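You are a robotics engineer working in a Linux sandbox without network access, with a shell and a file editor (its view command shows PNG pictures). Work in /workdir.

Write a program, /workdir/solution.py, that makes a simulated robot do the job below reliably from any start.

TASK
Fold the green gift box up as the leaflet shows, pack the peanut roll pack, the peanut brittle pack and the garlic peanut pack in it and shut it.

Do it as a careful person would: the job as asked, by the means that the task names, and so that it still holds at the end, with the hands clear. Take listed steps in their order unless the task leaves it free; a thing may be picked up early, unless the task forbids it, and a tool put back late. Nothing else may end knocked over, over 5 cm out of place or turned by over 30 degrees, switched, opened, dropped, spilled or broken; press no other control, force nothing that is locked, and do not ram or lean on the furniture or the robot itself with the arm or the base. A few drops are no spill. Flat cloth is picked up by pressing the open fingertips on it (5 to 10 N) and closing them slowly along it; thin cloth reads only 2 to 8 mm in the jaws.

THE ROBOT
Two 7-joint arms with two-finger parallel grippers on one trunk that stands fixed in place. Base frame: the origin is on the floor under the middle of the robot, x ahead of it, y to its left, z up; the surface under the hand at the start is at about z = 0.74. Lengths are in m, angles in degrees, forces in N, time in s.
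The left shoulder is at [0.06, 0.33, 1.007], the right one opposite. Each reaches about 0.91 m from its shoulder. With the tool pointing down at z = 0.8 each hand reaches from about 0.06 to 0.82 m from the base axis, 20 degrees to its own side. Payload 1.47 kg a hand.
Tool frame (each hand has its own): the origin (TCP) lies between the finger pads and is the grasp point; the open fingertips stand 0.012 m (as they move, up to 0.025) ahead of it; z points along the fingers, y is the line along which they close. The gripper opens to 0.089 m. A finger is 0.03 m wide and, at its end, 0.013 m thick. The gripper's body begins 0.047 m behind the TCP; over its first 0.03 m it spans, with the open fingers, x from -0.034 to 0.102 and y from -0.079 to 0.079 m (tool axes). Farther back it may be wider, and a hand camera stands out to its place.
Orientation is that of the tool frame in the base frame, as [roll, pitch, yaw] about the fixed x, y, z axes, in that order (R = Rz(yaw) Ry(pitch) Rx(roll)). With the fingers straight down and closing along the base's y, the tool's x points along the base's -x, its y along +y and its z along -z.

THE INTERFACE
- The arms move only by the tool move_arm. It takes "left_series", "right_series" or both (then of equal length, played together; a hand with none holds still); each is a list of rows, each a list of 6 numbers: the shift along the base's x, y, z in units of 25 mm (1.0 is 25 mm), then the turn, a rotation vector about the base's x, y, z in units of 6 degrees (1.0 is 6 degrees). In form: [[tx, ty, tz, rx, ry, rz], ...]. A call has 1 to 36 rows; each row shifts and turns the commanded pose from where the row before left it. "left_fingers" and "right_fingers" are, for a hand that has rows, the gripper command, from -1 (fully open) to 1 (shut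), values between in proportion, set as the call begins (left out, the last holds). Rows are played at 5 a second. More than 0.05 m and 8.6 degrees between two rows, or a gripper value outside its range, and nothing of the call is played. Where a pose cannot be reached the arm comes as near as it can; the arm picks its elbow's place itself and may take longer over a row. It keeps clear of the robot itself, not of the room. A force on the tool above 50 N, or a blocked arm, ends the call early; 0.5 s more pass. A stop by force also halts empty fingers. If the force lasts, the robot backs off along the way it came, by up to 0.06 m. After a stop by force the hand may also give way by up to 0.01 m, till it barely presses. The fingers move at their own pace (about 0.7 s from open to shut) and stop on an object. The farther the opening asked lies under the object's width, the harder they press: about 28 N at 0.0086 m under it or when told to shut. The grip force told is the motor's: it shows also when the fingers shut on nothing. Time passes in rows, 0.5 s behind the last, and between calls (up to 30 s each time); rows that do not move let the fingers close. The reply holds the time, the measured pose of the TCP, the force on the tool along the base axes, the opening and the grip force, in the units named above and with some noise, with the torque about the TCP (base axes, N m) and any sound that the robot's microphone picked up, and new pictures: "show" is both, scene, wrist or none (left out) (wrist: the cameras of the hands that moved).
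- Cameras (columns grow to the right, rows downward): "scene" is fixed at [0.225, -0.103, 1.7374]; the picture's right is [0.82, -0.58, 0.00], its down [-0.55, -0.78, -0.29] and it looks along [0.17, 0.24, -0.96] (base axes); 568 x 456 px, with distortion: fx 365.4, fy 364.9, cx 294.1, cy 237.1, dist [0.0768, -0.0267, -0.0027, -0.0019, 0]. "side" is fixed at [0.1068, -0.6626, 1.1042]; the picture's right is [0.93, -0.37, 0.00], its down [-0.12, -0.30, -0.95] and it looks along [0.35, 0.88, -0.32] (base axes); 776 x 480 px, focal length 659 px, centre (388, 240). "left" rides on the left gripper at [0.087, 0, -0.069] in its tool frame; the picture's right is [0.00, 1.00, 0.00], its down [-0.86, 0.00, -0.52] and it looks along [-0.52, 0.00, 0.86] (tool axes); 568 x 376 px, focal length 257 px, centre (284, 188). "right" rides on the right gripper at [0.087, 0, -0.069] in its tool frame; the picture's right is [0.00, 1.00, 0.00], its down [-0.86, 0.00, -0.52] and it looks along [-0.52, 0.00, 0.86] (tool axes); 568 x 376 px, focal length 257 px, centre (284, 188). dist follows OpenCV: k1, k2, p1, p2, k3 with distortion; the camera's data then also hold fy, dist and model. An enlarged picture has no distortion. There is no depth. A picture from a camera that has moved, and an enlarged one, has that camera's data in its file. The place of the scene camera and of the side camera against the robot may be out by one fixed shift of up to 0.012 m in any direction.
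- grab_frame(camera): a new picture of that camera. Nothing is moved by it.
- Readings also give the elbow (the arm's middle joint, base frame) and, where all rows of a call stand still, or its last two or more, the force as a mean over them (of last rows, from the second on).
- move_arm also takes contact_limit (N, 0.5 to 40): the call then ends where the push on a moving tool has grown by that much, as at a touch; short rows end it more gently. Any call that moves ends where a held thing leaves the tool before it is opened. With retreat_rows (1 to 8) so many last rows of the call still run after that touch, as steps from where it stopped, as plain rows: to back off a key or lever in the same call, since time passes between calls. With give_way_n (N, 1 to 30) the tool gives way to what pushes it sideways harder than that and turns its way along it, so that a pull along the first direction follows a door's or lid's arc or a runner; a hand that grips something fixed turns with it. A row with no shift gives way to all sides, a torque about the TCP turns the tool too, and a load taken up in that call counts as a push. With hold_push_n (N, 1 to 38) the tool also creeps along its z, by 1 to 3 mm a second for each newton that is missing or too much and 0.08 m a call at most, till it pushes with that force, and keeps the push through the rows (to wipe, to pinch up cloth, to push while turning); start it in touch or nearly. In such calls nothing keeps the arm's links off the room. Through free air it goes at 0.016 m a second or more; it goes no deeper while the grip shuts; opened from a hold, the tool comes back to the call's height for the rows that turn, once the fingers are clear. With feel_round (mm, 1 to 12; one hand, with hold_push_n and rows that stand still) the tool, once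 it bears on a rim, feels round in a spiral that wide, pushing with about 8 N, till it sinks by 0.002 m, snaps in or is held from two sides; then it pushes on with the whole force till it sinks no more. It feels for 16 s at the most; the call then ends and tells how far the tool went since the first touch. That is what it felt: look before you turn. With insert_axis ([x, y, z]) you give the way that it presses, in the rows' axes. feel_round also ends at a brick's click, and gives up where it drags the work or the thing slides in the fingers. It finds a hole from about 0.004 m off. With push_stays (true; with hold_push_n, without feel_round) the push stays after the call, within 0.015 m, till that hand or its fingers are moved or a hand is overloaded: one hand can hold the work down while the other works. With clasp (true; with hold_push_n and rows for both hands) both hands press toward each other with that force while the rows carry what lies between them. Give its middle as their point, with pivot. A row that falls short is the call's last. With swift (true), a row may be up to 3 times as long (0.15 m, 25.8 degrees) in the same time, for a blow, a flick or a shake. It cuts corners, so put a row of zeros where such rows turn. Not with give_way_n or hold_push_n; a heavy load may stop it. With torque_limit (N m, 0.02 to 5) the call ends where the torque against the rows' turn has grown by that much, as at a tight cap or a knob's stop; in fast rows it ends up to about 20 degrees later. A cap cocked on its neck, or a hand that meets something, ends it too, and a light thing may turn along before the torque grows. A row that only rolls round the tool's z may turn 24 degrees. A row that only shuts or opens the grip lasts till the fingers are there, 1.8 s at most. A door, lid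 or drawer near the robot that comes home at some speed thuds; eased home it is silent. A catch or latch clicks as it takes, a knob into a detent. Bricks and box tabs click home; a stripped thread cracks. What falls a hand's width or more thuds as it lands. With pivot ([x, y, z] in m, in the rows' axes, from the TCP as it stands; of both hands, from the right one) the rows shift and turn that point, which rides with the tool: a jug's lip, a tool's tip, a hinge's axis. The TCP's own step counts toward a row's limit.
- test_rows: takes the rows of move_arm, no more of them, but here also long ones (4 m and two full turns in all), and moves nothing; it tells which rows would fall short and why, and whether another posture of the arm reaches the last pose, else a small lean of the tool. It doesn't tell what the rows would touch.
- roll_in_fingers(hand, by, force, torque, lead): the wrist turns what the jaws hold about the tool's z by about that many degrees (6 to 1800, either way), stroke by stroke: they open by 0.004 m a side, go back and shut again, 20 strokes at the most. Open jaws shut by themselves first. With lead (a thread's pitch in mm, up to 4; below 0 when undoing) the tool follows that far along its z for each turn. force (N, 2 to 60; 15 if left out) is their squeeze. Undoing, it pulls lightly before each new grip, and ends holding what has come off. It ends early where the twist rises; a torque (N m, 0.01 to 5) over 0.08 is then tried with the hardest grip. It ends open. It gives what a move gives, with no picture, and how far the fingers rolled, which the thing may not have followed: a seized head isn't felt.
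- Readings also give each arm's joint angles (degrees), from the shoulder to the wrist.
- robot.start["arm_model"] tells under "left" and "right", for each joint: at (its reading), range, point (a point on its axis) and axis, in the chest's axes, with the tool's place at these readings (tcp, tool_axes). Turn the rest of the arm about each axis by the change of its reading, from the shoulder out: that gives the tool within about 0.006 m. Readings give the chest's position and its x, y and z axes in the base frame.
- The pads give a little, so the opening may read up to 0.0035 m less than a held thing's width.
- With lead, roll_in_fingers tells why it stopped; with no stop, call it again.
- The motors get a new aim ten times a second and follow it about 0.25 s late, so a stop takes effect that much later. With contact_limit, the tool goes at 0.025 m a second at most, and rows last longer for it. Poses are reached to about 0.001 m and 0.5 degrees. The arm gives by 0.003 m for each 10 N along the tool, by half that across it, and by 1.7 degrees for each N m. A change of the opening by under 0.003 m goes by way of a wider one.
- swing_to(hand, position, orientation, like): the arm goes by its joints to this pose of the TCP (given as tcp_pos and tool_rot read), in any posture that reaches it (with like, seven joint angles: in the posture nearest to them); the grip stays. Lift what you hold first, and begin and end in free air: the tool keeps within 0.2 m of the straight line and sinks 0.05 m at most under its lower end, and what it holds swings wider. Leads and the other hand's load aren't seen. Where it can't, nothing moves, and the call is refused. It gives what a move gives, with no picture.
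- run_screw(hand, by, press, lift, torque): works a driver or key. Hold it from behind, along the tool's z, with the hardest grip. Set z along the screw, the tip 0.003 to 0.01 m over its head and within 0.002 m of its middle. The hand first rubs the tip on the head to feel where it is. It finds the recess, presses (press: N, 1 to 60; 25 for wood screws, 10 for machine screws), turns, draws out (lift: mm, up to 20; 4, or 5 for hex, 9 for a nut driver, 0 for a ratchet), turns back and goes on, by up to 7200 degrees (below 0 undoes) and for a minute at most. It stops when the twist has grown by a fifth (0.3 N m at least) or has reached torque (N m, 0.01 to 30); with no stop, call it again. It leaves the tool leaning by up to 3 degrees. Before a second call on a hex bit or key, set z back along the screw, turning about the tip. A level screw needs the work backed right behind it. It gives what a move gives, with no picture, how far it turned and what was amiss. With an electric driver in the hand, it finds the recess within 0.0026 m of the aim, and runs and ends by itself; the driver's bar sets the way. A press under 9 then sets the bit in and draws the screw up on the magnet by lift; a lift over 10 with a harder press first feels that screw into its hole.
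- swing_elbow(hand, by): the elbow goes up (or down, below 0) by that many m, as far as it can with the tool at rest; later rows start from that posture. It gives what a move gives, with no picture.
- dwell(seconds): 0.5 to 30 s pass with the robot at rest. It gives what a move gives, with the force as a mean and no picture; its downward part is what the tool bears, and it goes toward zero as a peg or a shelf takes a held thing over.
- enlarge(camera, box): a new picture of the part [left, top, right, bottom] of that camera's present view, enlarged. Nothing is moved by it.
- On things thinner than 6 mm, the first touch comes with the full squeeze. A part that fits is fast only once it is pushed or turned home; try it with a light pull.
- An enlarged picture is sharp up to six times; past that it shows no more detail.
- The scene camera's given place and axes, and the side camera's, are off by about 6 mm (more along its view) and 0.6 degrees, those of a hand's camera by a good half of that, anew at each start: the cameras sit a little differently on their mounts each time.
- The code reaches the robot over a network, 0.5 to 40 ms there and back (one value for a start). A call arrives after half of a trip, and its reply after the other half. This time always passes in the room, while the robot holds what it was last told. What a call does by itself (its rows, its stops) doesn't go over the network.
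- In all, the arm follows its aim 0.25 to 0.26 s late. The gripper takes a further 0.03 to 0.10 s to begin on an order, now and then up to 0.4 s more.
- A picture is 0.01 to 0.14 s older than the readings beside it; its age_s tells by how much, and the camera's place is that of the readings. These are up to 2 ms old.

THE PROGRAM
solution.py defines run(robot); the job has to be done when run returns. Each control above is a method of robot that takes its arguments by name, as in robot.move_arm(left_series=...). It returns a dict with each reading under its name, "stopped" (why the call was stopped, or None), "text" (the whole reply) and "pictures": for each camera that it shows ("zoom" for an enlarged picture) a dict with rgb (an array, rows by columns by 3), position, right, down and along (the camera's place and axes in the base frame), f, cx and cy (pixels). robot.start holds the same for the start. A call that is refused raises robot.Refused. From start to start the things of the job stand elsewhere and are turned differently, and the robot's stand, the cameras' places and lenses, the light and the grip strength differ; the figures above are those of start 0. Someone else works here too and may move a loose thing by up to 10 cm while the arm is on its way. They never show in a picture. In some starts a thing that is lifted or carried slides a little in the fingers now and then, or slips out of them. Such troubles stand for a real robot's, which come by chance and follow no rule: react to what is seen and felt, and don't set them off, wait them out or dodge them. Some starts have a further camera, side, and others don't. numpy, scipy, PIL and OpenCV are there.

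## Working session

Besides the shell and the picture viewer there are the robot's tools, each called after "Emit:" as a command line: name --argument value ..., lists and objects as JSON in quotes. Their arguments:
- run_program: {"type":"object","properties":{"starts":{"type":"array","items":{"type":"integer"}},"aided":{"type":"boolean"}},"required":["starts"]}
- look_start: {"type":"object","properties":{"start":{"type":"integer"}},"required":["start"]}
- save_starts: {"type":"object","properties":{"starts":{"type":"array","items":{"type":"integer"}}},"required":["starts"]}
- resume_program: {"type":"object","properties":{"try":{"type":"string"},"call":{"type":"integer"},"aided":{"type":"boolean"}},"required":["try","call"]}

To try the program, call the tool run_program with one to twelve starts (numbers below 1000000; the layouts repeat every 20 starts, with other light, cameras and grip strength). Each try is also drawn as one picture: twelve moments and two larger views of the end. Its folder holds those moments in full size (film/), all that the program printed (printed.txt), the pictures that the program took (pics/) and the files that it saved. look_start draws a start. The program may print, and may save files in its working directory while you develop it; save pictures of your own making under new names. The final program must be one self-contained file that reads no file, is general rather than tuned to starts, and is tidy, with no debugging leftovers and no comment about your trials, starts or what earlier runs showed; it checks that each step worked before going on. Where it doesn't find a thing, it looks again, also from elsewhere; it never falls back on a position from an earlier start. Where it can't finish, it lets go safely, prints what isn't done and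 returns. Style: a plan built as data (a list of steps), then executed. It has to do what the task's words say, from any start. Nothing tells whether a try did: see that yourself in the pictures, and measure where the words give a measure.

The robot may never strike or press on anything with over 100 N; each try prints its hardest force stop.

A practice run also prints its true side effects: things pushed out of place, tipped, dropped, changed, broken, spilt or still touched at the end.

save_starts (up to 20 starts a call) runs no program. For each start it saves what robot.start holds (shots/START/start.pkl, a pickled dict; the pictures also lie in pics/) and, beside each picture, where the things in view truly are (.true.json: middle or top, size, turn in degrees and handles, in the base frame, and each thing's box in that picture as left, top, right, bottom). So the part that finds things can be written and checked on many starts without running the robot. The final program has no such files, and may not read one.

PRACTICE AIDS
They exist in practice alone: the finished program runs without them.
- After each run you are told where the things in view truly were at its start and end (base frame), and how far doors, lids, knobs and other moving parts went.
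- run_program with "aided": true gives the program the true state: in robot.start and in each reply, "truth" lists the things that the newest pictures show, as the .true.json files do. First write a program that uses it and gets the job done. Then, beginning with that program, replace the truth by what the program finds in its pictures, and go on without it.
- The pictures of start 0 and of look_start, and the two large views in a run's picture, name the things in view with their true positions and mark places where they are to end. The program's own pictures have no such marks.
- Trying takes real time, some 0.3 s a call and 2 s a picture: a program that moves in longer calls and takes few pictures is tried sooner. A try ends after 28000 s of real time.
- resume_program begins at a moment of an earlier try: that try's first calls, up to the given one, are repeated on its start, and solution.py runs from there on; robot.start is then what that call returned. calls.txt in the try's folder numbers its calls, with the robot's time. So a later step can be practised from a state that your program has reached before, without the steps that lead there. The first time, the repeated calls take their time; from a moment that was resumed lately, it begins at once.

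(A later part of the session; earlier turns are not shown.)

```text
truly, parts that move: green gift box front wall turns from 90 (shut) to 0 (open) degrees: 0 at the start, 0 to 148.3 on the way, 90.2 at the end; green gift box back wall turns from 90 (shut) to 0 (open) degrees: -0 at the start, -0.1 to 150.2 on the way, 90.3 at the end; green gift box left outer wall turns from 90 (shut) to 0 (open) degrees: -0 at the start, -0.1 to 92.7 on the way, 89.5 at the end; green gift box left front ear turns from 90 (shut) to 0 (open) degrees: -0 at the start, -8.9 to 148.8 on the way, 89.5 at the end; green gift box right outer wall turns from 90 (shut) to 0 (open) degrees: -0 at the start, -0.2 to 90.8 on the way, 89.6 at the end; green gift box right front ear turns from 90 (shut) to 0 (open) degrees: -0 at the start, -9 to 157.8 on the way, 89.5 at the end; green gift box left wall top turns from 90 (shut) to 0 (open) degrees: 0 at the start, -3 to 88.4 on the way, 86.7 at the end; green gift box left back ear turns from 90 (shut) to 0 (open) degrees: 0 at the start, -12.5 to 152.6 on the way, 89.5 at the end
The box is folded, packed and shut.

start 2006: the program ran to its end; ended at 1134 s after 514 calls; force stops 0; side effects: none; picture: runs/082_start2006/film.png
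truly, at the start (base frame, m): green gift box middle [0.429, 0.165, 0.741], turned -49.0 degrees; peanut roll pack middle [0.375, -0.108, 0.754], turned -148.0 degrees; green gift box inside top [0.432, 0.167, 0.742], turned -49.0 degrees; peanut brittle pack middle [0.415, -0.179, 0.754], turned -151.0 degrees; garlic peanut pack middle [0.456, -0.25, 0.754], turned -154.0 degrees; green gift box front wall middle [0.368, 0.111, 0.741], turned to 0.0 degrees (shut 90.0, open 0.0); green gift box back wall middle [0.491, 0.219, 0.741], turned to -0.0 degrees (shut 90.0, open 0.0); snack tray middle [0.415, -0.179, 0.746], turned -150.0 degrees; green gift box right outer wall middle [0.51, 0.073, 0.741], turned to -0.0 degrees (shut 90.0, open 0.0); green gift box left outer wall middle [0.349, 0.256, 0.741], turned to -0.0 degrees (shut 90.0, open 0.0); green gift box right back ear middle [0.565, 0.131, 0.741], turned to 0.0 degrees (shut 90.0, open 0.0); green gift box right front ear middle [0.444, 0.026, 0.741], turned to -0.0 degrees (shut 90.0, open 0.0); green gift box right wall top middle [0.53, 0.05, 0.741], turned to 0.0 degrees (shut 90.0, open 0.0); green gift box left back ear middle [0.414, 0.303, 0.741], turned to 0.0 degrees (shut 90.0, open 0.0); green gift box left front ear middle [0.293, 0.198, 0.741], turned to -0.0 degrees (shut 90.0, open 0.0); green gift box left wall top middle [0.328, 0.279, 0.741], turned to 0.0 degrees (shut 90.0, open 0.0)
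truly, at the end (base frame, m): green gift box middle [0.495, 0.072, 0.741], turned -82.0 degrees; peanut roll pack middle [0.497, 0.128, 0.752], turned 5.0 degrees; green gift box inside top [0.499, 0.072, 0.742], turned -82.0 degrees; peanut brittle pack middle [0.5, 0.087, 0.752], turned 5.0 degrees; garlic peanut pack middle [0.508, 0.029, 0.752], turned 5.0 degrees; green gift box left wall top middle [0.483, 0.162, 0.798], turned to 87.0 degrees (shut 90.0, open 0.0); green gift box right wall top middle [0.507, -0.019, 0.798], turned to 85.1 degrees (shut 90.0, open 0.0); green gift box left back ear middle [0.512, 0.166, 0.768], turned to 89.5 degrees (shut 90.0, open 0.0); green gift box left lid wing middle [0.483, 0.156, 0.775], turned to 89.0 degrees (shut 90.0, open 0.0); green gift box lid middle [0.495, 0.072, 0.796], turned to 91.7 degrees (shut 90.0, open 0.0); green gift box left inner wall middle [0.483, 0.159, 0.77], turned to 92.3 degrees (shut 90.0, open 0.0); green gift box left outer wall middle [0.482, 0.165, 0.77], turned to 89.5 degrees (shut 90.0, open 0.0); green gift box front wall middle [0.442, 0.065, 0.769], turned to 90.0 degrees (shut 90.0, open 0.0); green gift box tuck flap middle [0.444, 0.065, 0.768], turned to 87.8 degrees (shut 90.0, open 0.0); green gift box right front ear middle [0.477, -0.022, 0.768], turned to 89.5 degrees (shut 90.0, open 0.0); green gift box back wall middle [0.547, 0.079, 0.77], turned to 90.5 degrees (shut 90.0, open 0.0)
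truly, parts that move: green gift box front wall turns from 90 (shut) to 0 (open) degrees: 0 at the start, 0 to 148.7 on the way, 90 at the end; green gift box back wall turns from 90 (shut) to 0 (open) degrees: -0 at the start, -0.1 to 149.5 on the way, 90.5 at the end; green gift box right outer wall turns from 90 (shut) to 0 (open) degrees: -0 at the start, -2.8 to 90.5 on the way, 89.5 at the end; green gift box left outer wall turns from 90 (shut) to 0 (open) degrees: -0 at the start, -0.1 to 93.3 on the way, 89.5 at the end; green gift box right back ear turns from 90 (shut) to 0 (open) degrees: 0 at the start, -11.4 to 140.6 on the way, 89.5 at the end; green gift box right front ear turns from 90 (shut) to 0 (open) degrees: -0 at the start, -9.4 to 157.8 on the way, 89.5 at the end; green gift box right wall top turns from 90 (shut) to 0 (open) degrees: 0 at the start, -2.8 to 87.9 on the way, 85.1 at the end; green gift box left back ear turns from 90 (shut) to 0 (open) degrees: 0 at the start, -11.4 to 155.8 on the way, 89.5 at the end
The box is folded, packed and shut.

start 2008: the program ran to its end; ended at 1072 s after 502 calls; force stops 0; side effects: none; picture: runs/082_start2008/film.png
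truly, at the start (base frame, m): green gift box middle [0.563, 0.14, 0.741], turned -26.0 degrees; peanut roll pack middle [0.61, -0.249, 0.754], turned 152.0 degrees; green gift box inside top [0.564, 0.144, 0.742], turned -26.0 degrees; peanut brittle pack middle [0.569, -0.32, 0.754], turned 149.0 degrees; garlic peanut pack middle [0.527, -0.391, 0.754], turned 146.0 degrees; green gift box left front ear middle [0.425, 0.118, 0.741], turned to -0.0 degrees (shut 90.0, open 0.0); green gift box left outer wall middle [0.453, 0.194, 0.741], turned to -0.0 degrees (shut 90.0, open 0.0); green gift box left wall top middle [0.426, 0.207, 0.741], turned to 0.0 degrees (shut 90.0, open 0.0); green gift box front wall middle [0.527, 0.067, 0.741], turned to 0.0 degrees (shut 90.0, open 0.0); green gift box left inner wall middle [0.398, 0.221, 0.741], turned to 0.0 degrees (shut 90.0, open 0.0); green gift box left back ear middle [0.496, 0.263, 0.741], turned to 0.0 degrees (shut 90.0, open 0.0); green gift box back wall middle [0.599, 0.214, 0.741], turned to -0.0 degrees (shut 90.0, open 0.0); snack tray middle [0.569, -0.32, 0.746], turned 150.0 degrees; green gift box right front ear middle [0.63, 0.017, 0.741], turned to -0.0 degrees (shut 90.0, open 0.0); green gift box right outer wall middle [0.672, 0.086, 0.741], turned to -0.0 degrees (shut 90.0, open 0.0); green gift box left lid wing middle [0.54, 0.334, 0.741], turned to 0.0 degrees (shut 90.0, open 0.0)
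truly, at the end (base frame, m): green gift box middle [0.465, 0.05, 0.741], turned -84.0 degrees; peanut roll pack middle [0.464, 0.103, 0.752], turned -173.0 degrees; green gift box inside top [0.469, 0.05, 0.742], turned -84.0 degrees; peanut brittle pack middle [0.471, 0.063, 0.752], turned -173.0 degrees; garlic peanut pack middle [0.475, 0.002, 0.752], turned -173.0 degrees; green gift box left wall top middle [0.456, 0.141, 0.798], turned to 86.9 degrees (shut 90.0, open 0.0); green gift box right wall top middle [0.474, -0.041, 0.798], turned to 84.7 degrees (shut 90.0, open 0.0); green gift box left back ear middle [0.485, 0.143, 0.768], turned to 89.5 degrees (shut 90.0, open 0.0); green gift box left lid wing middle [0.456, 0.134, 0.775], turned to 89.9 degrees (shut 90.0, open 0.0); green gift box lid middle [0.466, 0.05, 0.796], turned to 91.8 degrees (shut 90.0, open 0.0); green gift box left inner wall middle [0.456, 0.138, 0.77], turned to 92.3 degrees (shut 90.0, open 0.0); green gift box left outer wall middle [0.455, 0.143, 0.77], turned to 89.5 degrees (shut 90.0, open 0.0); green gift box front wall middle [0.412, 0.044, 0.769], turned to 90.2 degrees (shut 90.0, open 0.0); green gift box tuck flap middle [0.414, 0.045, 0.769], turned to 87.7 degrees (shut 90.0, open 0.0); green gift box right front ear middle [0.444, -0.044, 0.768], turned to 89.5 degrees (shut 90.0, open 0.0); green gift box left front ear middle [0.426, 0.137, 0.768], turned to 89.5 degrees (shut 90.0, open 0.0)
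truly, parts that move: green gift box left front ear turns from 90 (shut) to 0 (open) degrees: -0 at the start, -9.5 to 149.1 on the way, 89.5 at the end; green gift box left outer wall turns from 90 (shut) to 0 (open) degrees: -0 at the start, -0.1 to 93 on the way, 89.5 at the end; green gift box left wall top turns from 90 (shut) to 0 (open) degrees: 0 at the start, -3 to 88.6 on the way, 86.9 at the end; green gift box front wall turns from 90 (shut) to 0 (open) degrees: 0 at the start, -0.1 to 148.7 on the way, 90.2 at the end; green gift box left inner wall turns from 90 (shut) to 0 (open) degrees: 0 at the start, 0 to 140 on the way, 92.3 at the end; green gift box left back ear turns from 90 (shut) to 0 (open) degrees: 0 at the start, -10.7 to 149 on the way, 89.5 at the end; green gift box back wall turns from 90 (shut) to 0 (open) degrees: -0 at the start, -0.1 to 149 on the way, 90.3 at the end; green gift box right front ear turns from 90 (shut) to 0 (open) degrees: -0 at the start, -9.5 to 149.7 on the way, 89.5 at the end
The box is folded, packed and shut.

start 2009: the program ran to its end; ended at 1101 s after 509 calls; force stops 0; side effects: none; picture: runs/082_start2009/film.png
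truly, at the start (base frame, m): green gift box middle [0.54, 0.117, 0.741], turned -52.0 degrees; peanut roll pack middle [0.665, -0.211, 0.754], turned -173.0 degrees; green gift box inside top [0.543, 0.12, 0.742], turned -52.0 degrees; peanut brittle pack middle [0.672, -0.293, 0.754], turned -176.0 degrees; garlic peanut pack middle [0.678, -0.374, 0.754], turned -179.0 degrees; green gift box front wall middle [0.476, 0.067, 0.741], turned to 0.0 degrees (shut 90.0, open 0.0); green gift box left front ear middle [0.406, 0.157, 0.741], turned to -0.0 degrees (shut 90.0, open 0.0); green gift box left outer wall middle [0.464, 0.213, 0.741], turned to -0.0 degrees (shut 90.0, open 0.0); green gift box left wall top middle [0.445, 0.237, 0.741], turned to 0.0 degrees (shut 90.0, open 0.0); green gift box right front ear middle [0.548, -0.022, 0.741], turned to -0.0 degrees (shut 90.0, open 0.0); green gift box left inner wall middle [0.426, 0.261, 0.741], turned to 0.0 degrees (shut 90.0, open 0.0); green gift box back wall middle [0.604, 0.168, 0.741], turned to -0.0 degrees (shut 90.0, open 0.0); green gift box left back ear middle [0.532, 0.257, 0.741], turned to 0.0 degrees (shut 90.0, open 0.0); green gift box right outer wall middle [0.615, 0.022, 0.741], turned to -0.0 degrees (shut 90.0, open 0.0); snack tray middle [0.672, -0.293, 0.746], turned -175.0 degrees; green gift box right wall top middle [0.635, -0.002, 0.741], turned to 0.0 degrees (shut 90.0, open 0.0)
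truly, at the end (base frame, m): green gift box middle [0.464, 0.049, 0.741], turned -84.0 degrees; peanut roll pack middle [0.462, 0.103, 0.752], turned -174.0 degrees; green gift box inside top [0.468, 0.05, 0.742], turned -84.0 degrees; peanut brittle pack middle [0.467, 0.063, 0.752], turned -174.0 degrees; garlic peanut pack middle [0.472, 0.0, 0.752], turned -175.0 degrees; green gift box left wall top middle [0.454, 0.14, 0.798], turned to 86.5 degrees (shut 90.0, open 0.0); green gift box right wall top middle [0.474, -0.042, 0.798], turned to 85.2 degrees (shut 90.0, open 0.0); green gift box left back ear middle [0.484, 0.143, 0.768], turned to 89.5 degrees (shut 90.0, open 0.0); green gift box left lid wing middle [0.455, 0.133, 0.775], turned to 92.9 degrees (shut 90.0, open 0.0); green gift box lid middle [0.465, 0.049, 0.796], turned to 92.0 degrees (shut 90.0, open 0.0); green gift box left inner wall middle [0.454, 0.137, 0.77], turned to 92.7 degrees (shut 90.0, open 0.0); green gift box left outer wall middle [0.454, 0.142, 0.77], turned to 89.5 degrees (shut 90.0, open 0.0); green gift box front wall middle [0.411, 0.043, 0.769], turned to 90.3 degrees (shut 90.0, open 0.0); green gift box tuck flap middle [0.413, 0.044, 0.768], turned to 87.5 degrees (shut 90.0, open 0.0); green gift box right front ear middle [0.444, -0.045, 0.768], turned to 89.5 degrees (shut 90.0, open 0.0); green gift box back wall middle [0.517, 0.055, 0.77], turned to 90.2 degrees (shut 90.0, open 0.0)
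truly, parts that move: green gift box front wall turns from 90 (shut) to 0 (open) degrees: 0 at the start, 0 to 148.7 on the way, 90.3 at the end; green gift box left front ear turns from 90 (shut) to 0 (open) degrees: -0 at the start, -9.3 to 150.2 on the way, 89.5 at the end; green gift box left outer wall turns from 90 (shut) to 0 (open) degrees: -0 at the start, -0.1 to 92.7 on the way, 89.5 at the end; green gift box left wall top turns from 90 (shut) to 0 (open) degrees: 0 at the start, -3 to 88.1 on the way, 86.5 at the end; green gift box right front ear turns from 90 (shut) to 0 (open) degrees: -0 at the start, -9.3 to 150.4 on the way, 89.5 at the end; green gift box left inner wall turns from 90 (shut) to 0 (open) degrees: 0 at the start, 0 to 138.4 on the way, 92.7 at the end; green gift box back wall turns from 90 (shut) to 0 (open) degrees: -0 at the start, -0.1 to 149.4 on the way, 90.2 at the end; green gift box left back ear turns from 90 (shut) to 0 (open) degrees: 0 at the start, -11.4 to 149.6 on the way, 89.5 at the end
The box is folded, packed and shut.

start 2011: the program ran to its end; ended at 1122 s after 517 calls; force stops 0; side effects: none; picture: runs/082_start2011/film.png
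truly, at the start (base frame, m): green gift box middle [0.377, 0.042, 0.741], turned -56.0 degrees; peanut roll pack middle [0.581, -0.271, 0.754], turned 102.0 degrees; green gift box inside top [0.38, 0.044, 0.742], turned -56.0 degrees; peanut brittle pack middle [0.5, -0.286, 0.754], turned 99.0 degrees; garlic peanut pack middle [0.42, -0.301, 0.754], turned 96.0 degrees; snack tray middle [0.5, -0.286, 0.746], turned 100.0 degrees; green gift box back wall middle [0.445, 0.088, 0.741], turned to -0.0 degrees (shut 90.0, open 0.0); green gift box front wall middle [0.309, -0.003, 0.741], turned to 0.0 degrees (shut 90.0, open 0.0); green gift box left outer wall middle [0.309, 0.144, 0.741], turned to -0.0 degrees (shut 90.0, open 0.0); green gift box left back ear middle [0.38, 0.182, 0.741], turned to 0.0 degrees (shut 90.0, open 0.0); green gift box right outer wall middle [0.444, -0.059, 0.741], turned to -0.0 degrees (shut 90.0, open 0.0); green gift box left wall top middle [0.292, 0.169, 0.741], turned to -0.0 degrees (shut 90.0, open 0.0); green gift box right back ear middle [0.507, -0.008, 0.741], turned to 0.0 degrees (shut 90.0, open 0.0); green gift box left front ear middle [0.246, 0.093, 0.741], turned to -0.0 degrees (shut 90.0, open 0.0); green gift box lid middle [0.512, 0.132, 0.741], turned to -0.0 degrees (shut 90.0, open 0.0); green gift box right front ear middle [0.373, -0.098, 0.741], turned to -0.0 degrees (shut 90.0, open 0.0)
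truly, at the end (base frame, m): green gift box middle [0.461, 0.054, 0.741], turned -83.0 degrees; peanut roll pack middle [0.46, 0.107, 0.752], turned -174.0 degrees; green gift box inside top [0.465, 0.054, 0.742], turned -83.0 degrees; peanut brittle pack middle [0.466, 0.065, 0.752], turned -173.0 degrees; garlic peanut pack middle [0.474, 0.006, 0.752], turned 7.0 degrees; green gift box left wall top middle [0.45, 0.145, 0.798], turned to 86.5 degrees (shut 90.0, open 0.0); green gift box right wall top middle [0.471, -0.037, 0.798], turned to 85.5 degrees (shut 90.0, open 0.0); green gift box left back ear middle [0.48, 0.148, 0.768], turned to 89.5 degrees (shut 90.0, open 0.0); green gift box left lid wing middle [0.452, 0.138, 0.775], turned to 91.0 degrees (shut 90.0, open 0.0); green gift box lid middle [0.462, 0.054, 0.796], turned to 92.7 degrees (shut 90.0, open 0.0); green gift box left inner wall middle [0.45, 0.142, 0.77], turned to 92.7 degrees (shut 90.0, open 0.0); green gift box left outer wall middle [0.45, 0.147, 0.77], turned to 89.5 degrees (shut 90.0, open 0.0); green gift box front wall middle [0.408, 0.048, 0.769], turned to 91.1 degrees (shut 90.0, open 0.0); green gift box tuck flap middle [0.41, 0.048, 0.769], turned to 86.7 degrees (shut 90.0, open 0.0); green gift box right front ear middle [0.442, -0.04, 0.767], turned to 89.5 degrees (shut 90.0, open 0.0); green gift box right lid wing middle [0.471, -0.029, 0.775], turned to 92.3 degrees (shut 90.0, open 0.0)
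truly, parts that move: green gift box back wall turns from 90 (shut) to 0 (open) degrees: -0 at the start, -0 to 148.6 on the way, 89.5 at the end; green gift box front wall turns from 90 (shut) to 0 (open) degrees: 0 at the start, 0 to 150.1 on the way, 91.1 at the end; green gift box left outer wall turns from 90 (shut) to 0 (open) degrees: -0 at the start, -0.1 to 93.3 on the way, 89.5 at the end; green gift box left back ear turns from 90 (shut) to 0 (open) degrees: 0 at the start, -10.2 to 149.3 on the way, 89.5 at the end; green gift box right outer wall turns from 90 (shut) to 0 (open) degrees: -0 at the start, -1.5 to 90.5 on the way, 89.6 at the end; green gift box left wall top turns from 90 (shut) to 0 (open) degrees: -0 at the start, -3 to 88.1 on the way, 86.5 at the end; green gift box right back ear turns from 90 (shut) to 0 (open) degrees: 0 at the start, -10.2 to 154 on the way, 89.5 at the end; green gift box left front ear turns from 90 (shut) to 0 (open) degrees: -0 at the start, -10.8 to 150 on the way, 89.5 at the end
The box is folded, packed and shut.

start 2013: the program ran to its end; ended at 1136 s after 517 calls; force stops 0; side effects: none; picture: runs/082_start2013/film.png
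truly, at the start (base frame, m): green gift box middle [0.382, -0.005, 0.741], turned -121.0 degrees; peanut roll pack middle [0.512, -0.275, 0.755], turned 113.0 degrees; green gift box inside top [0.385, -0.007, 0.742], turned -121.0 degrees; peanut brittle pack middle [0.435, -0.304, 0.755], turned 110.0 degrees; garlic peanut pack middle [0.358, -0.333, 0.755], turned 107.0 degrees; green gift box left back ear middle [0.51, 0.051, 0.741], turned to -0.0 degrees (shut 90.0, open 0.0); green gift box left outer wall middle [0.445, 0.099, 0.741], turned to 0.0 degrees (shut 90.0, open 0.0); green gift box back wall middle [0.452, -0.048, 0.741], turned to 0.0 degrees (shut 90.0, open 0.0); green gift box left wall top middle [0.461, 0.126, 0.741], turned to 0.0 degrees (shut 90.0, open 0.0); green gift box left lid wing middle [0.577, 0.0, 0.741], turned to -0.0 degrees (shut 90.0, open 0.0); green gift box left inner wall middle [0.477, 0.151, 0.741], turned to 0.0 degrees (shut 90.0, open 0.0); snack tray middle [0.435, -0.304, 0.747], turned 111.0 degrees; green gift box lid middle [0.521, -0.09, 0.741], turned to -0.1 degrees (shut 90.0, open 0.0); green gift box left front ear middle [0.373, 0.135, 0.741], turned to 0.0 degrees (shut 90.0, open 0.0); green gift box front wall middle [0.312, 0.038, 0.741], turned to 0.0 degrees (shut 90.0, open 0.0); green gift box right back ear middle [0.391, -0.144, 0.741], turned to -0.0 degrees (shut 90.0, open 0.0)
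truly, at the end (base frame, m): green gift box middle [0.452, 0.034, 0.741], turned -82.0 degrees; peanut roll pack middle [0.451, 0.088, 0.752], turned -173.0 degrees; green gift box inside top [0.456, 0.034, 0.742], turned -82.0 degrees; peanut brittle pack middle [0.453, 0.047, 0.752], turned 6.0 degrees; garlic peanut pack middle [0.464, -0.015, 0.752], turned 7.0 degrees; green gift box left wall top middle [0.439, 0.124, 0.798], turned to 86.7 degrees (shut 90.0, open 0.0); green gift box right wall top middle [0.465, -0.057, 0.798], turned to 84.5 degrees (shut 90.0, open 0.0); green gift box left back ear middle [0.468, 0.128, 0.768], turned to 89.5 degrees (shut 90.0, open 0.0); green gift box left lid wing middle [0.44, 0.117, 0.775], turned to 92.4 degrees (shut 90.0, open 0.0); green gift box lid middle [0.453, 0.034, 0.796], turned to 91.9 degrees (shut 90.0, open 0.0); green gift box left inner wall middle [0.439, 0.121, 0.77], turned to 92.6 degrees (shut 90.0, open 0.0); green gift box left outer wall middle [0.438, 0.126, 0.77], turned to 89.5 degrees (shut 90.0, open 0.0); green gift box front wall middle [0.399, 0.026, 0.769], turned to 90.3 degrees (shut 90.0, open 0.0); green gift box tuck flap middle [0.401, 0.026, 0.768], turned to 87.6 degrees (shut 90.0, open 0.0); green gift box right front ear middle [0.435, -0.061, 0.768], turned to 89.5 degrees (shut 90.0, open 0.0); green gift box back wall middle [0.505, 0.041, 0.77], turned to 90.2 degrees (shut 90.0, open 0.0)
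truly, parts that move: green gift box left back ear turns from 90 (shut) to 0 (open) degrees: -0 at the start, -16.6 to 157.9 on the way, 89.5 at the end; green gift box left outer wall turns from 90 (shut) to 0 (open) degrees: 0 at the start, -0.1 to 93.2 on the way, 89.5 at the end; green gift box back wall turns from 90 (shut) to 0 (open) degrees: 0 at the start, -0.2 to 150.7 on the way, 90.2 at the end; green gift box left wall top turns from 90 (shut) to 0 (open) degrees: 0 at the start, -3.1 to 88.4 on the way, 86.7 at the end; green gift box left lid wing turns from 90 (shut) to 0 (open) degrees: -0 at the start, -0.6 to 154.8 on the way, 92.4 at the end; green gift box left inner wall turns from 90 (shut) to 0 (open) degrees: 0 at the start, 0 to 139.7 on the way, 92.6 at the end; green gift box lid turns from 90 (shut) to 0 (open) degrees: -0.1 at the start, -54 to 96.4 on the way, 91.9 at the end; green gift box left front ear turns from 90 (shut) to 0 (open) degrees: 0 at the start, -10.5 to 152.2 on the way, 89.5 at the end
The box is folded, packed and shut.

start 2014: the program ran to its end; ended at 1140 s after 521 calls; force stops 0; side effects: none; picture: runs/082_start2014/film.png
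truly, at the start (base frame, m): green gift box middle [0.393, 0.303, 0.741], turned -46.0 degrees; peanut roll pack middle [0.389, -0.213, 0.754], turned -26.0 degrees; green gift box inside top [0.396, 0.305, 0.742], turned -46.0 degrees; peanut brittle pack middle [0.427, -0.14, 0.754], turned -29.0 degrees; garlic peanut pack middle [0.466, -0.068, 0.754], turned -32.0 degrees; green gift box back wall middle [0.452, 0.36, 0.741], turned to -0.0 degrees (shut 90.0, open 0.0); green gift box right back ear middle [0.53, 0.276, 0.741], turned to 0.0 degrees (shut 90.0, open 0.0); green gift box right outer wall middle [0.478, 0.215, 0.741], turned to -0.0 degrees (shut 90.0, open 0.0); green gift box right wall top middle [0.499, 0.193, 0.741], turned to 0.0 degrees (shut 90.0, open 0.0); green gift box lid middle [0.51, 0.416, 0.741], turned to -0.0 degrees (shut 90.0, open 0.0); green gift box front wall middle [0.334, 0.246, 0.741], turned to 0.0 degrees (shut 90.0, open 0.0); green gift box right lid wing middle [0.585, 0.34, 0.741], turned to 0.0 degrees (shut 90.0, open 0.0); snack tray middle [0.427, -0.14, 0.746], turned -28.0 degrees; green gift box right front ear middle [0.414, 0.165, 0.741], turned to -0.0 degrees (shut 90.0, open 0.0); green gift box right inner wall middle [0.52, 0.171, 0.741], turned to 0.0 degrees (shut 90.0, open 0.0); green gift box left back ear middle [0.371, 0.441, 0.741], turned to 0.0 degrees (shut 90.0, open 0.0)
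truly, at the end (base frame, m): green gift box middle [0.51, 0.132, 0.741], turned -80.0 degrees; peanut roll pack middle [0.504, 0.185, 0.752], turned -170.0 degrees; green gift box inside top [0.514, 0.132, 0.742], turned -80.0 degrees; peanut brittle pack middle [0.511, 0.144, 0.752], turned -170.0 degrees; garlic peanut pack middle [0.521, 0.082, 0.752], turned 9.0 degrees; green gift box left wall top middle [0.494, 0.222, 0.798], turned to 86.1 degrees (shut 90.0, open 0.0); green gift box right wall top middle [0.525, 0.042, 0.798], turned to 84.5 degrees (shut 90.0, open 0.0); green gift box left back ear middle [0.524, 0.227, 0.768], turned to 89.5 degrees (shut 90.0, open 0.0); green gift box left lid wing middle [0.495, 0.215, 0.776], turned to 90.1 degrees (shut 90.0, open 0.0); green gift box lid middle [0.51, 0.132, 0.797], turned to 90.3 degrees (shut 90.0, open 0.0); green gift box left inner wall middle [0.495, 0.219, 0.77], turned to 93.2 degrees (shut 90.0, open 0.0); green gift box left outer wall middle [0.494, 0.224, 0.77], turned to 89.5 degrees (shut 90.0, open 0.0); green gift box tuck flap middle [0.459, 0.123, 0.771], turned to 89.3 degrees (shut 90.0, open 0.0); green gift box front wall middle [0.457, 0.123, 0.769], turned to 90.0 degrees (shut 90.0, open 0.0); green gift box right front ear middle [0.496, 0.037, 0.768], turned to 89.5 degrees (shut 90.0, open 0.0); green gift box back wall middle [0.562, 0.141, 0.77], turned to 90.5 degrees (shut 90.0, open 0.0)
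truly, parts that move: green gift box back wall turns from 90 (shut) to 0 (open) degrees: -0 at the start, -0.1 to 150.5 on the way, 90.5 at the end; green gift box right back ear turns from 90 (shut) to 0 (open) degrees: 0 at the start, -12.3 to 151.8 on the way, 89.4 at the end; green gift box right outer wall turns from 90 (shut) to 0 (open) degrees: -0 at the start, -0.6 to 90.4 on the way, 89.5 at the end; green gift box right wall top turns from 90 (shut) to 0 (open) degrees: 0 at the start, -2.8 to 87.3 on the way, 84.5 at the end; green gift box lid turns from 90 (shut) to 0 (open) degrees: -0 at the start, -55 to 97 on the way, 90.3 at the end; green gift box front wall turns from 90 (shut) to 0 (open) degrees: 0 at the start, 0 to 148.1 on the way, 90 at the end; green gift box right lid wing turns from 90 (shut) to 0 (open) degrees: 0 at the start, 0 to 151.8 on the way, 89.8 at the end; green gift box right front ear turns from 90 (shut) to 0 (open) degrees: -0 at the start, -8.6 to 162.2 on the way, 89.5 at the end
The box is folded, packed and shut.

start 2016: the program ran to its end; ended at 1096 s after 512 calls; force stops 0; side effects: none; picture: runs/082_start2016/film.png
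truly, at the start (base frame, m): green gift box middle [0.371, 0.064, 0.741], turned -79.0 degrees; peanut roll pack middle [0.399, -0.278, 0.754], turned -94.0 degrees; green gift box inside top [0.375, 0.065, 0.742], turned -79.0 degrees; peanut brittle pack middle [0.48, -0.286, 0.754], turned -97.0 degrees; garlic peanut pack middle [0.562, -0.295, 0.754], turned -100.0 degrees; green gift box back wall middle [0.451, 0.081, 0.741], turned to -0.0 degrees (shut 90.0, open 0.0); green gift box lid middle [0.531, 0.096, 0.741], turned to -0.0 degrees (shut 90.0, open 0.0); green gift box left back ear middle [0.427, 0.192, 0.741], turned to 0.0 degrees (shut 90.0, open 0.0); green gift box left lid wing middle [0.511, 0.201, 0.741], turned to 0.0 degrees (shut 90.0, open 0.0); green gift box left outer wall middle [0.347, 0.184, 0.741], turned to -0.0 degrees (shut 90.0, open 0.0); green gift box right back ear middle [0.472, -0.032, 0.741], turned to 0.0 degrees (shut 90.0, open 0.0); green gift box left wall top middle [0.341, 0.214, 0.741], turned to 0.0 degrees (shut 90.0, open 0.0); green gift box right lid wing middle [0.553, -0.007, 0.741], turned to 0.0 degrees (shut 90.0, open 0.0); green gift box tuck flap middle [0.607, 0.112, 0.741], turned to -0.0 degrees (shut 90.0, open 0.0); green gift box front wall middle [0.291, 0.048, 0.741], turned to 0.0 degrees (shut 90.0, open 0.0); green gift box right outer wall middle [0.395, -0.055, 0.741], turned to -0.0 degrees (shut 90.0, open 0.0)
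truly, at the end (base frame, m): green gift box middle [0.47, 0.054, 0.741], turned -83.0 degrees; peanut roll pack middle [0.474, 0.107, 0.752], turned 5.0 degrees; green gift box inside top [0.474, 0.054, 0.742], turned -83.0 degrees; peanut brittle pack middle [0.474, 0.066, 0.752], turned 5.0 degrees; garlic peanut pack middle [0.479, 0.009, 0.752], turned 5.0 degrees; green gift box left wall top middle [0.46, 0.145, 0.798], turned to 86.1 degrees (shut 90.0, open 0.0); green gift box right wall top middle [0.48, -0.037, 0.798], turned to 85.4 degrees (shut 90.0, open 0.0); green gift box left back ear middle [0.489, 0.148, 0.768], turned to 89.5 degrees (shut 90.0, open 0.0); green gift box left lid wing middle [0.46, 0.139, 0.775], turned to 89.0 degrees (shut 90.0, open 0.0); green gift box lid middle [0.471, 0.054, 0.796], turned to 91.6 degrees (shut 90.0, open 0.0); green gift box left inner wall middle [0.46, 0.142, 0.77], turned to 93.2 degrees (shut 90.0, open 0.0); green gift box left outer wall middle [0.459, 0.147, 0.77], turned to 89.5 degrees (shut 90.0, open 0.0); green gift box front wall middle [0.417, 0.048, 0.769], turned to 89.9 degrees (shut 90.0, open 0.0); green gift box tuck flap middle [0.419, 0.048, 0.769], turned to 88.0 degrees (shut 90.0, open 0.0); green gift box right front ear middle [0.451, -0.04, 0.768], turned to 89.5 degrees (shut 90.0, open 0.0); green gift box back wall middle [0.523, 0.06, 0.77], turned to 90.6 degrees (shut 90.0, open 0.0)
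truly, parts that move: green gift box back wall turns from 90 (shut) to 0 (open) degrees: -0 at the start, -0.1 to 150.4 on the way, 90.6 at the end; green gift box lid turns from 90 (shut) to 0 (open) degrees: -0 at the start, -54.7 to 97.3 on the way, 91.6 at the end; green gift box left back ear turns from 90 (shut) to 0 (open) degrees: 0 at the start, -12.9 to 149.5 on the way, 89.5 at the end; green gift box left lid wing turns from 90 (shut) to 0 (open) degrees: 0 at the start, -0.9 to 148.4 on the way, 89 at the end; green gift box left outer wall turns from 90 (shut) to 0 (open) degrees: -0 at the start, -0.1 to 93 on the way, 89.5 at the end; green gift box right back ear turns from 90 (shut) to 0 (open) degrees: 0 at the start, -12.9 to 141.9 on the way, 89.4 at the end; green gift box left wall top turns from 90 (shut) to 0 (open) degrees: 0 at the start, -3.1 to 87.7 on the way, 86.1 at the end; green gift box right lid wing turns from 90 (shut) to 0 (open) degrees: 0 at the start, 0 to 147 on the way, 88.3 at the end
The box is folded, packed and shut.

start 2017: the program ran to its end; ended at 1180 s after 550 calls; force stops 0; side effects: none; picture: runs/082_start2017/film.png
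truly, at the start (base frame, m): green gift box middle [0.363, 0.29, 0.741], turned -78.0 degrees; peanut roll pack middle [0.455, -0.16, 0.754], turned -3.0 degrees; green gift box inside top [0.367, 0.291, 0.742], turned -78.0 degrees; peanut brittle pack middle [0.463, -0.079, 0.754], turned -6.0 degrees; garlic peanut pack middle [0.471, 0.003, 0.754], turned -9.0 degrees; green gift box back wall middle [0.443, 0.307, 0.741], turned to -0.0 degrees (shut 90.0, open 0.0); green gift box lid middle [0.522, 0.323, 0.741], turned to -0.0 degrees (shut 90.0, open 0.0); green gift box right back ear middle [0.465, 0.195, 0.741], turned to 0.0 degrees (shut 90.0, open 0.0); green gift box right lid wing middle [0.545, 0.219, 0.741], turned to 0.0 degrees (shut 90.0, open 0.0); snack tray middle [0.463, -0.079, 0.746], turned -5.0 degrees; green gift box right outer wall middle [0.388, 0.171, 0.741], turned to -0.0 degrees (shut 90.0, open 0.0); green gift box left back ear middle [0.419, 0.418, 0.741], turned to 0.0 degrees (shut 90.0, open 0.0); green gift box left lid wing middle [0.502, 0.427, 0.741], turned to 0.0 degrees (shut 90.0, open 0.0); green gift box right wall top middle [0.394, 0.141, 0.741], turned to 0.0 degrees (shut 90.0, open 0.0); green gift box tuck flap middle [0.599, 0.339, 0.741], turned to -0.0 degrees (shut 90.0, open 0.0); green gift box left outer wall middle [0.338, 0.41, 0.741], turned to -0.0 degrees (shut 90.0, open 0.0)
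truly, at the end (base frame, m): green gift box middle [0.488, 0.19, 0.741], turned -85.0 degrees; peanut roll pack middle [0.49, 0.248, 0.752], turned -176.0 degrees; green gift box inside top [0.492, 0.191, 0.742], turned -85.0 degrees; peanut brittle pack middle [0.493, 0.206, 0.752], turned 3.0 degrees; garlic peanut pack middle [0.5, 0.147, 0.752], turned 5.0 degrees; green gift box left wall top middle [0.48, 0.281, 0.798], turned to 87.9 degrees (shut 90.0, open 0.0); green gift box right wall top middle [0.497, 0.099, 0.798], turned to 84.6 degrees (shut 90.0, open 0.0); green gift box left back ear middle [0.51, 0.284, 0.768], turned to 89.5 degrees (shut 90.0, open 0.0); green gift box left lid wing middle [0.481, 0.275, 0.775], turned to 89.7 degrees (shut 90.0, open 0.0); green gift box lid middle [0.489, 0.19, 0.796], turned to 92.1 degrees (shut 90.0, open 0.0); green gift box left outer wall middle [0.48, 0.284, 0.77], turned to 89.5 degrees (shut 90.0, open 0.0); green gift box left inner wall middle [0.48, 0.278, 0.77], turned to 91.3 degrees (shut 90.0, open 0.0); green gift box front wall middle [0.435, 0.186, 0.769], turned to 90.4 degrees (shut 90.0, open 0.0); green gift box tuck flap middle [0.437, 0.186, 0.768], turned to 87.4 degrees (shut 90.0, open 0.0); green gift box right front ear middle [0.467, 0.097, 0.768], turned to 89.5 degrees (shut 90.0, open 0.0); green gift box left front ear middle [0.45, 0.278, 0.768], turned to 89.5 degrees (shut 90.0, open 0.0)
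truly, parts that move: green gift box back wall turns from 90 (shut) to 0 (open) degrees: -0 at the start, -0.1 to 149.8 on the way, 90.1 at the end; green gift box lid turns from 90 (shut) to 0 (open) degrees: -0 at the start, -54.2 to 94.2 on the way, 92.1 at the end; green gift box right back ear turns from 90 (shut) to 0 (open) degrees: 0 at the start, -12.1 to 153.9 on the way, 89.5 at the end; green gift box right lid wing turns from 90 (shut) to 0 (open) degrees: 0 at the start, 0 to 161.4 on the way, 95 at the end; green gift box right outer wall turns from 90 (shut) to 0 (open) degrees: -0 at the start, -3.2 to 90.4 on the way, 89.6 at the end; green gift box left back ear turns from 90 (shut) to 0 (open) degrees: 0 at the start, -12.1 to 148.8 on the way, 89.5 at the end; green gift box left lid wing turns from 90 (shut) to 0 (open) degrees: 0 at the start, -1.1 to 151.7 on the way, 89.7 at the end; green gift box right wall top turns from 90 (shut) to 0 (open) degrees: 0 at the start, -2.8 to 87.5 on the way, 84.6 at the end
The box is folded, packed and shut.

start 2018: the program ran to its end; ended at 1218 s after 573 calls; force stops 0; side effects: none; picture: runs/082_start2018/film.png
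truly, at the start (base frame, m): green gift box middle [0.442, 0.178, 0.741], turned -114.0 degrees; peanut roll pack middle [0.439, -0.123, 0.754], turned -101.0 degrees; green gift box inside top [0.446, 0.177, 0.742], turned -114.0 degrees; peanut brittle pack middle [0.519, -0.142, 0.754], turned -104.0 degrees; garlic peanut pack middle [0.599, -0.16, 0.754], turned -107.0 degrees; green gift box left back ear middle [0.562, 0.251, 0.741], turned to 0.0 degrees (shut 90.0, open 0.0); green gift box left lid wing middle [0.635, 0.21, 0.741], turned to 0.0 degrees (shut 90.0, open 0.0); snack tray middle [0.519, -0.142, 0.746], turned -103.0 degrees; green gift box left wall top middle [0.503, 0.318, 0.741], turned to 0.0 degrees (shut 90.0, open 0.0); green gift box left inner wall middle [0.515, 0.346, 0.741], turned to 0.0 degrees (shut 90.0, open 0.0); green gift box left outer wall middle [0.491, 0.29, 0.741], turned to -0.0 degrees (shut 90.0, open 0.0); green gift box back wall middle [0.518, 0.145, 0.741], turned to -0.0 degrees (shut 90.0, open 0.0); green gift box lid middle [0.592, 0.113, 0.741], turned to -0.0 degrees (shut 90.0, open 0.0); green gift box right inner wall middle [0.369, 0.01, 0.741], turned to 0.0 degrees (shut 90.0, open 0.0); green gift box left front ear middle [0.414, 0.315, 0.741], turned to -0.0 degrees (shut 90.0, open 0.0); green gift box right back ear middle [0.47, 0.041, 0.741], turned to 0.0 degrees (shut 90.0, open 0.0)
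truly, at the end (base frame, m): green gift box middle [0.493, 0.08, 0.741], turned -83.0 degrees; peanut roll pack middle [0.496, 0.134, 0.752], turned 6.0 degrees; green gift box inside top [0.497, 0.081, 0.742], turned -83.0 degrees; peanut brittle pack middle [0.5, 0.094, 0.752], turned 6.0 degrees; garlic peanut pack middle [0.508, 0.035, 0.752], turned 5.0 degrees; green gift box left wall top middle [0.482, 0.171, 0.798], turned to 86.5 degrees (shut 90.0, open 0.0); green gift box right wall top middle [0.503, -0.01, 0.798], turned to 85.5 degrees (shut 90.0, open 0.0); green gift box left back ear middle [0.512, 0.174, 0.768], turned to 89.5 degrees (shut 90.0, open 0.0); green gift box left lid wing middle [0.484, 0.165, 0.775], turned to 89.0 degrees (shut 90.0, open 0.0); green gift box lid middle [0.494, 0.08, 0.796], turned to 92.3 degrees (shut 90.0, open 0.0); green gift box left inner wall middle [0.483, 0.168, 0.77], turned to 92.8 degrees (shut 90.0, open 0.0); green gift box left outer wall middle [0.482, 0.173, 0.77], turned to 89.5 degrees (shut 90.0, open 0.0); green gift box front wall middle [0.44, 0.074, 0.769], turned to 90.6 degrees (shut 90.0, open 0.0); green gift box tuck flap middle [0.442, 0.074, 0.769], turned to 87.2 degrees (shut 90.0, open 0.0); green gift box right front ear middle [0.474, -0.014, 0.768], turned to 89.5 degrees (shut 90.0, open 0.0); green gift box back wall middle [0.546, 0.086, 0.77], turned to 89.9 degrees (shut 90.0, open 0.0)
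truly, parts that move: green gift box left back ear turns from 90 (shut) to 0 (open) degrees: 0 at the start, -10.7 to 154.5 on the way, 89.5 at the end; green gift box left lid wing turns from 90 (shut) to 0 (open) degrees: 0 at the start, -1.6 to 146.8 on the way, 89 at the end; green gift box left wall top turns from 90 (shut) to 0 (open) degrees: 0 at the start, -3 to 88.1 on the way, 86.5 at the end; green gift box left inner wall turns from 90 (shut) to 0 (open) degrees: 0 at the start, 0 to 138.5 on the way, 92.8 at the end; green gift box left outer wall turns from 90 (shut) to 0 (open) degrees: -0 at the start, -0.1 to 93.2 on the way, 89.5 at the end; green gift box back wall turns from 90 (shut) to 0 (open) degrees: -0 at the start, -0.1 to 148.7 on the way, 89.9 at the end; green gift box lid turns from 90 (shut) to 0 (open) degrees: -0 at the start, -54.3 to 95.9 on the way, 92.3 at the end; green gift box right inner wall turns from 90 (shut) to 0 (open) degrees: 0 at the start, 0 to 129.9 on the way, 94.4 at the end
Trying to put the roll pack in the box: the fingers do not pass round the roll pack.
Trying to put the roll pack in the box: the fingers do not pass round the roll pack.
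The box is folded, packed and shut.
```

```bash
cd /workdir && python3 - <<'E'
import glob,cv2,numpy as np
ims=[]
for d in sorted(glob.glob('runs/082_*')):
    im=cv2.imread(sorted(glob.glob(d+'/pics/*_right.png'))[-1])[50:250,180:410].copy()
    cv2.putText(im,d[-4:],(4,18),0,.6,(255,255,255),2); ims.append(im)
R=sorted(glob.glob('runs/082_start2018/pics/*_right.png')); L={int(f.split('/')[-1][:3]) for f in glob.glob('runs/082_start2018/pics/*_left.png')}
solo=[f for f in R if int(f.split('/')[-1][:3])-1 not in L and int(f.split('/')[-1][:3])>100]
print([f[-13:-10] for f in solo])
for f in solo[:8]:
    im=cv2.resize(cv2.imread(f)[10:310,100:445],(230,200)); cv2.putText(im,f[-13:-10],(4,18),0,.6,(255,255,255),2); ims.append(im)
cv2.imwrite('/tmp/e.png',np.vstack([np.hstack(ims[i:i+4]) for i in range(0,20,4)]))
E
cmp solution.py dev/solution082.py && echo same
```

```text
['419', '423', '428', '442', '446', '451', '466', '470', '490', '494', '523', '527']
same
```

View /tmp/e.png

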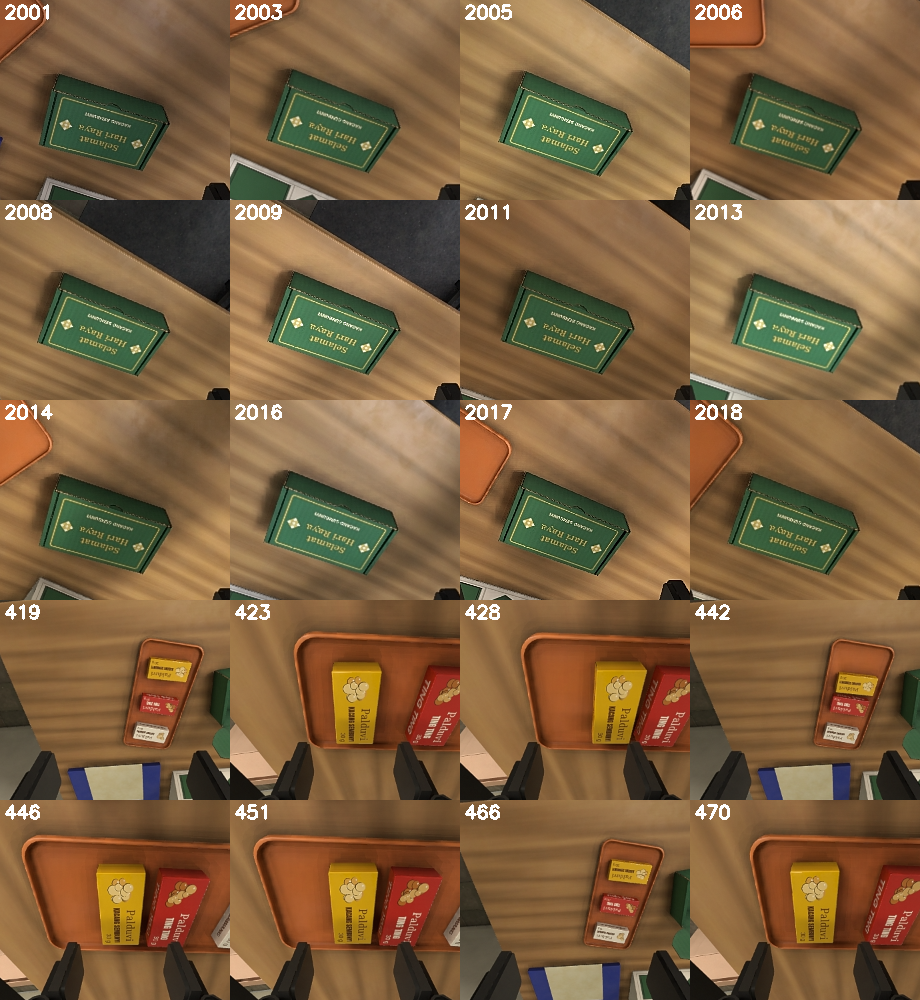

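```bash
cd /workdir; cmp solution.py dev/solution082.py && echo same; wc solution.py; python3 -c "import ast;ast.parse(open('solution.py').read());print('ok')"; grep -n "open(\|imwrite\|pickle\|truth\|\.save(" solution.py | head; ls
```

```text
same
 1825 10621 88151 solution.py
ok
1759:def wide_open(job):
__pycache__
dev
pics
runs
shots
solution.py
start0
v
```

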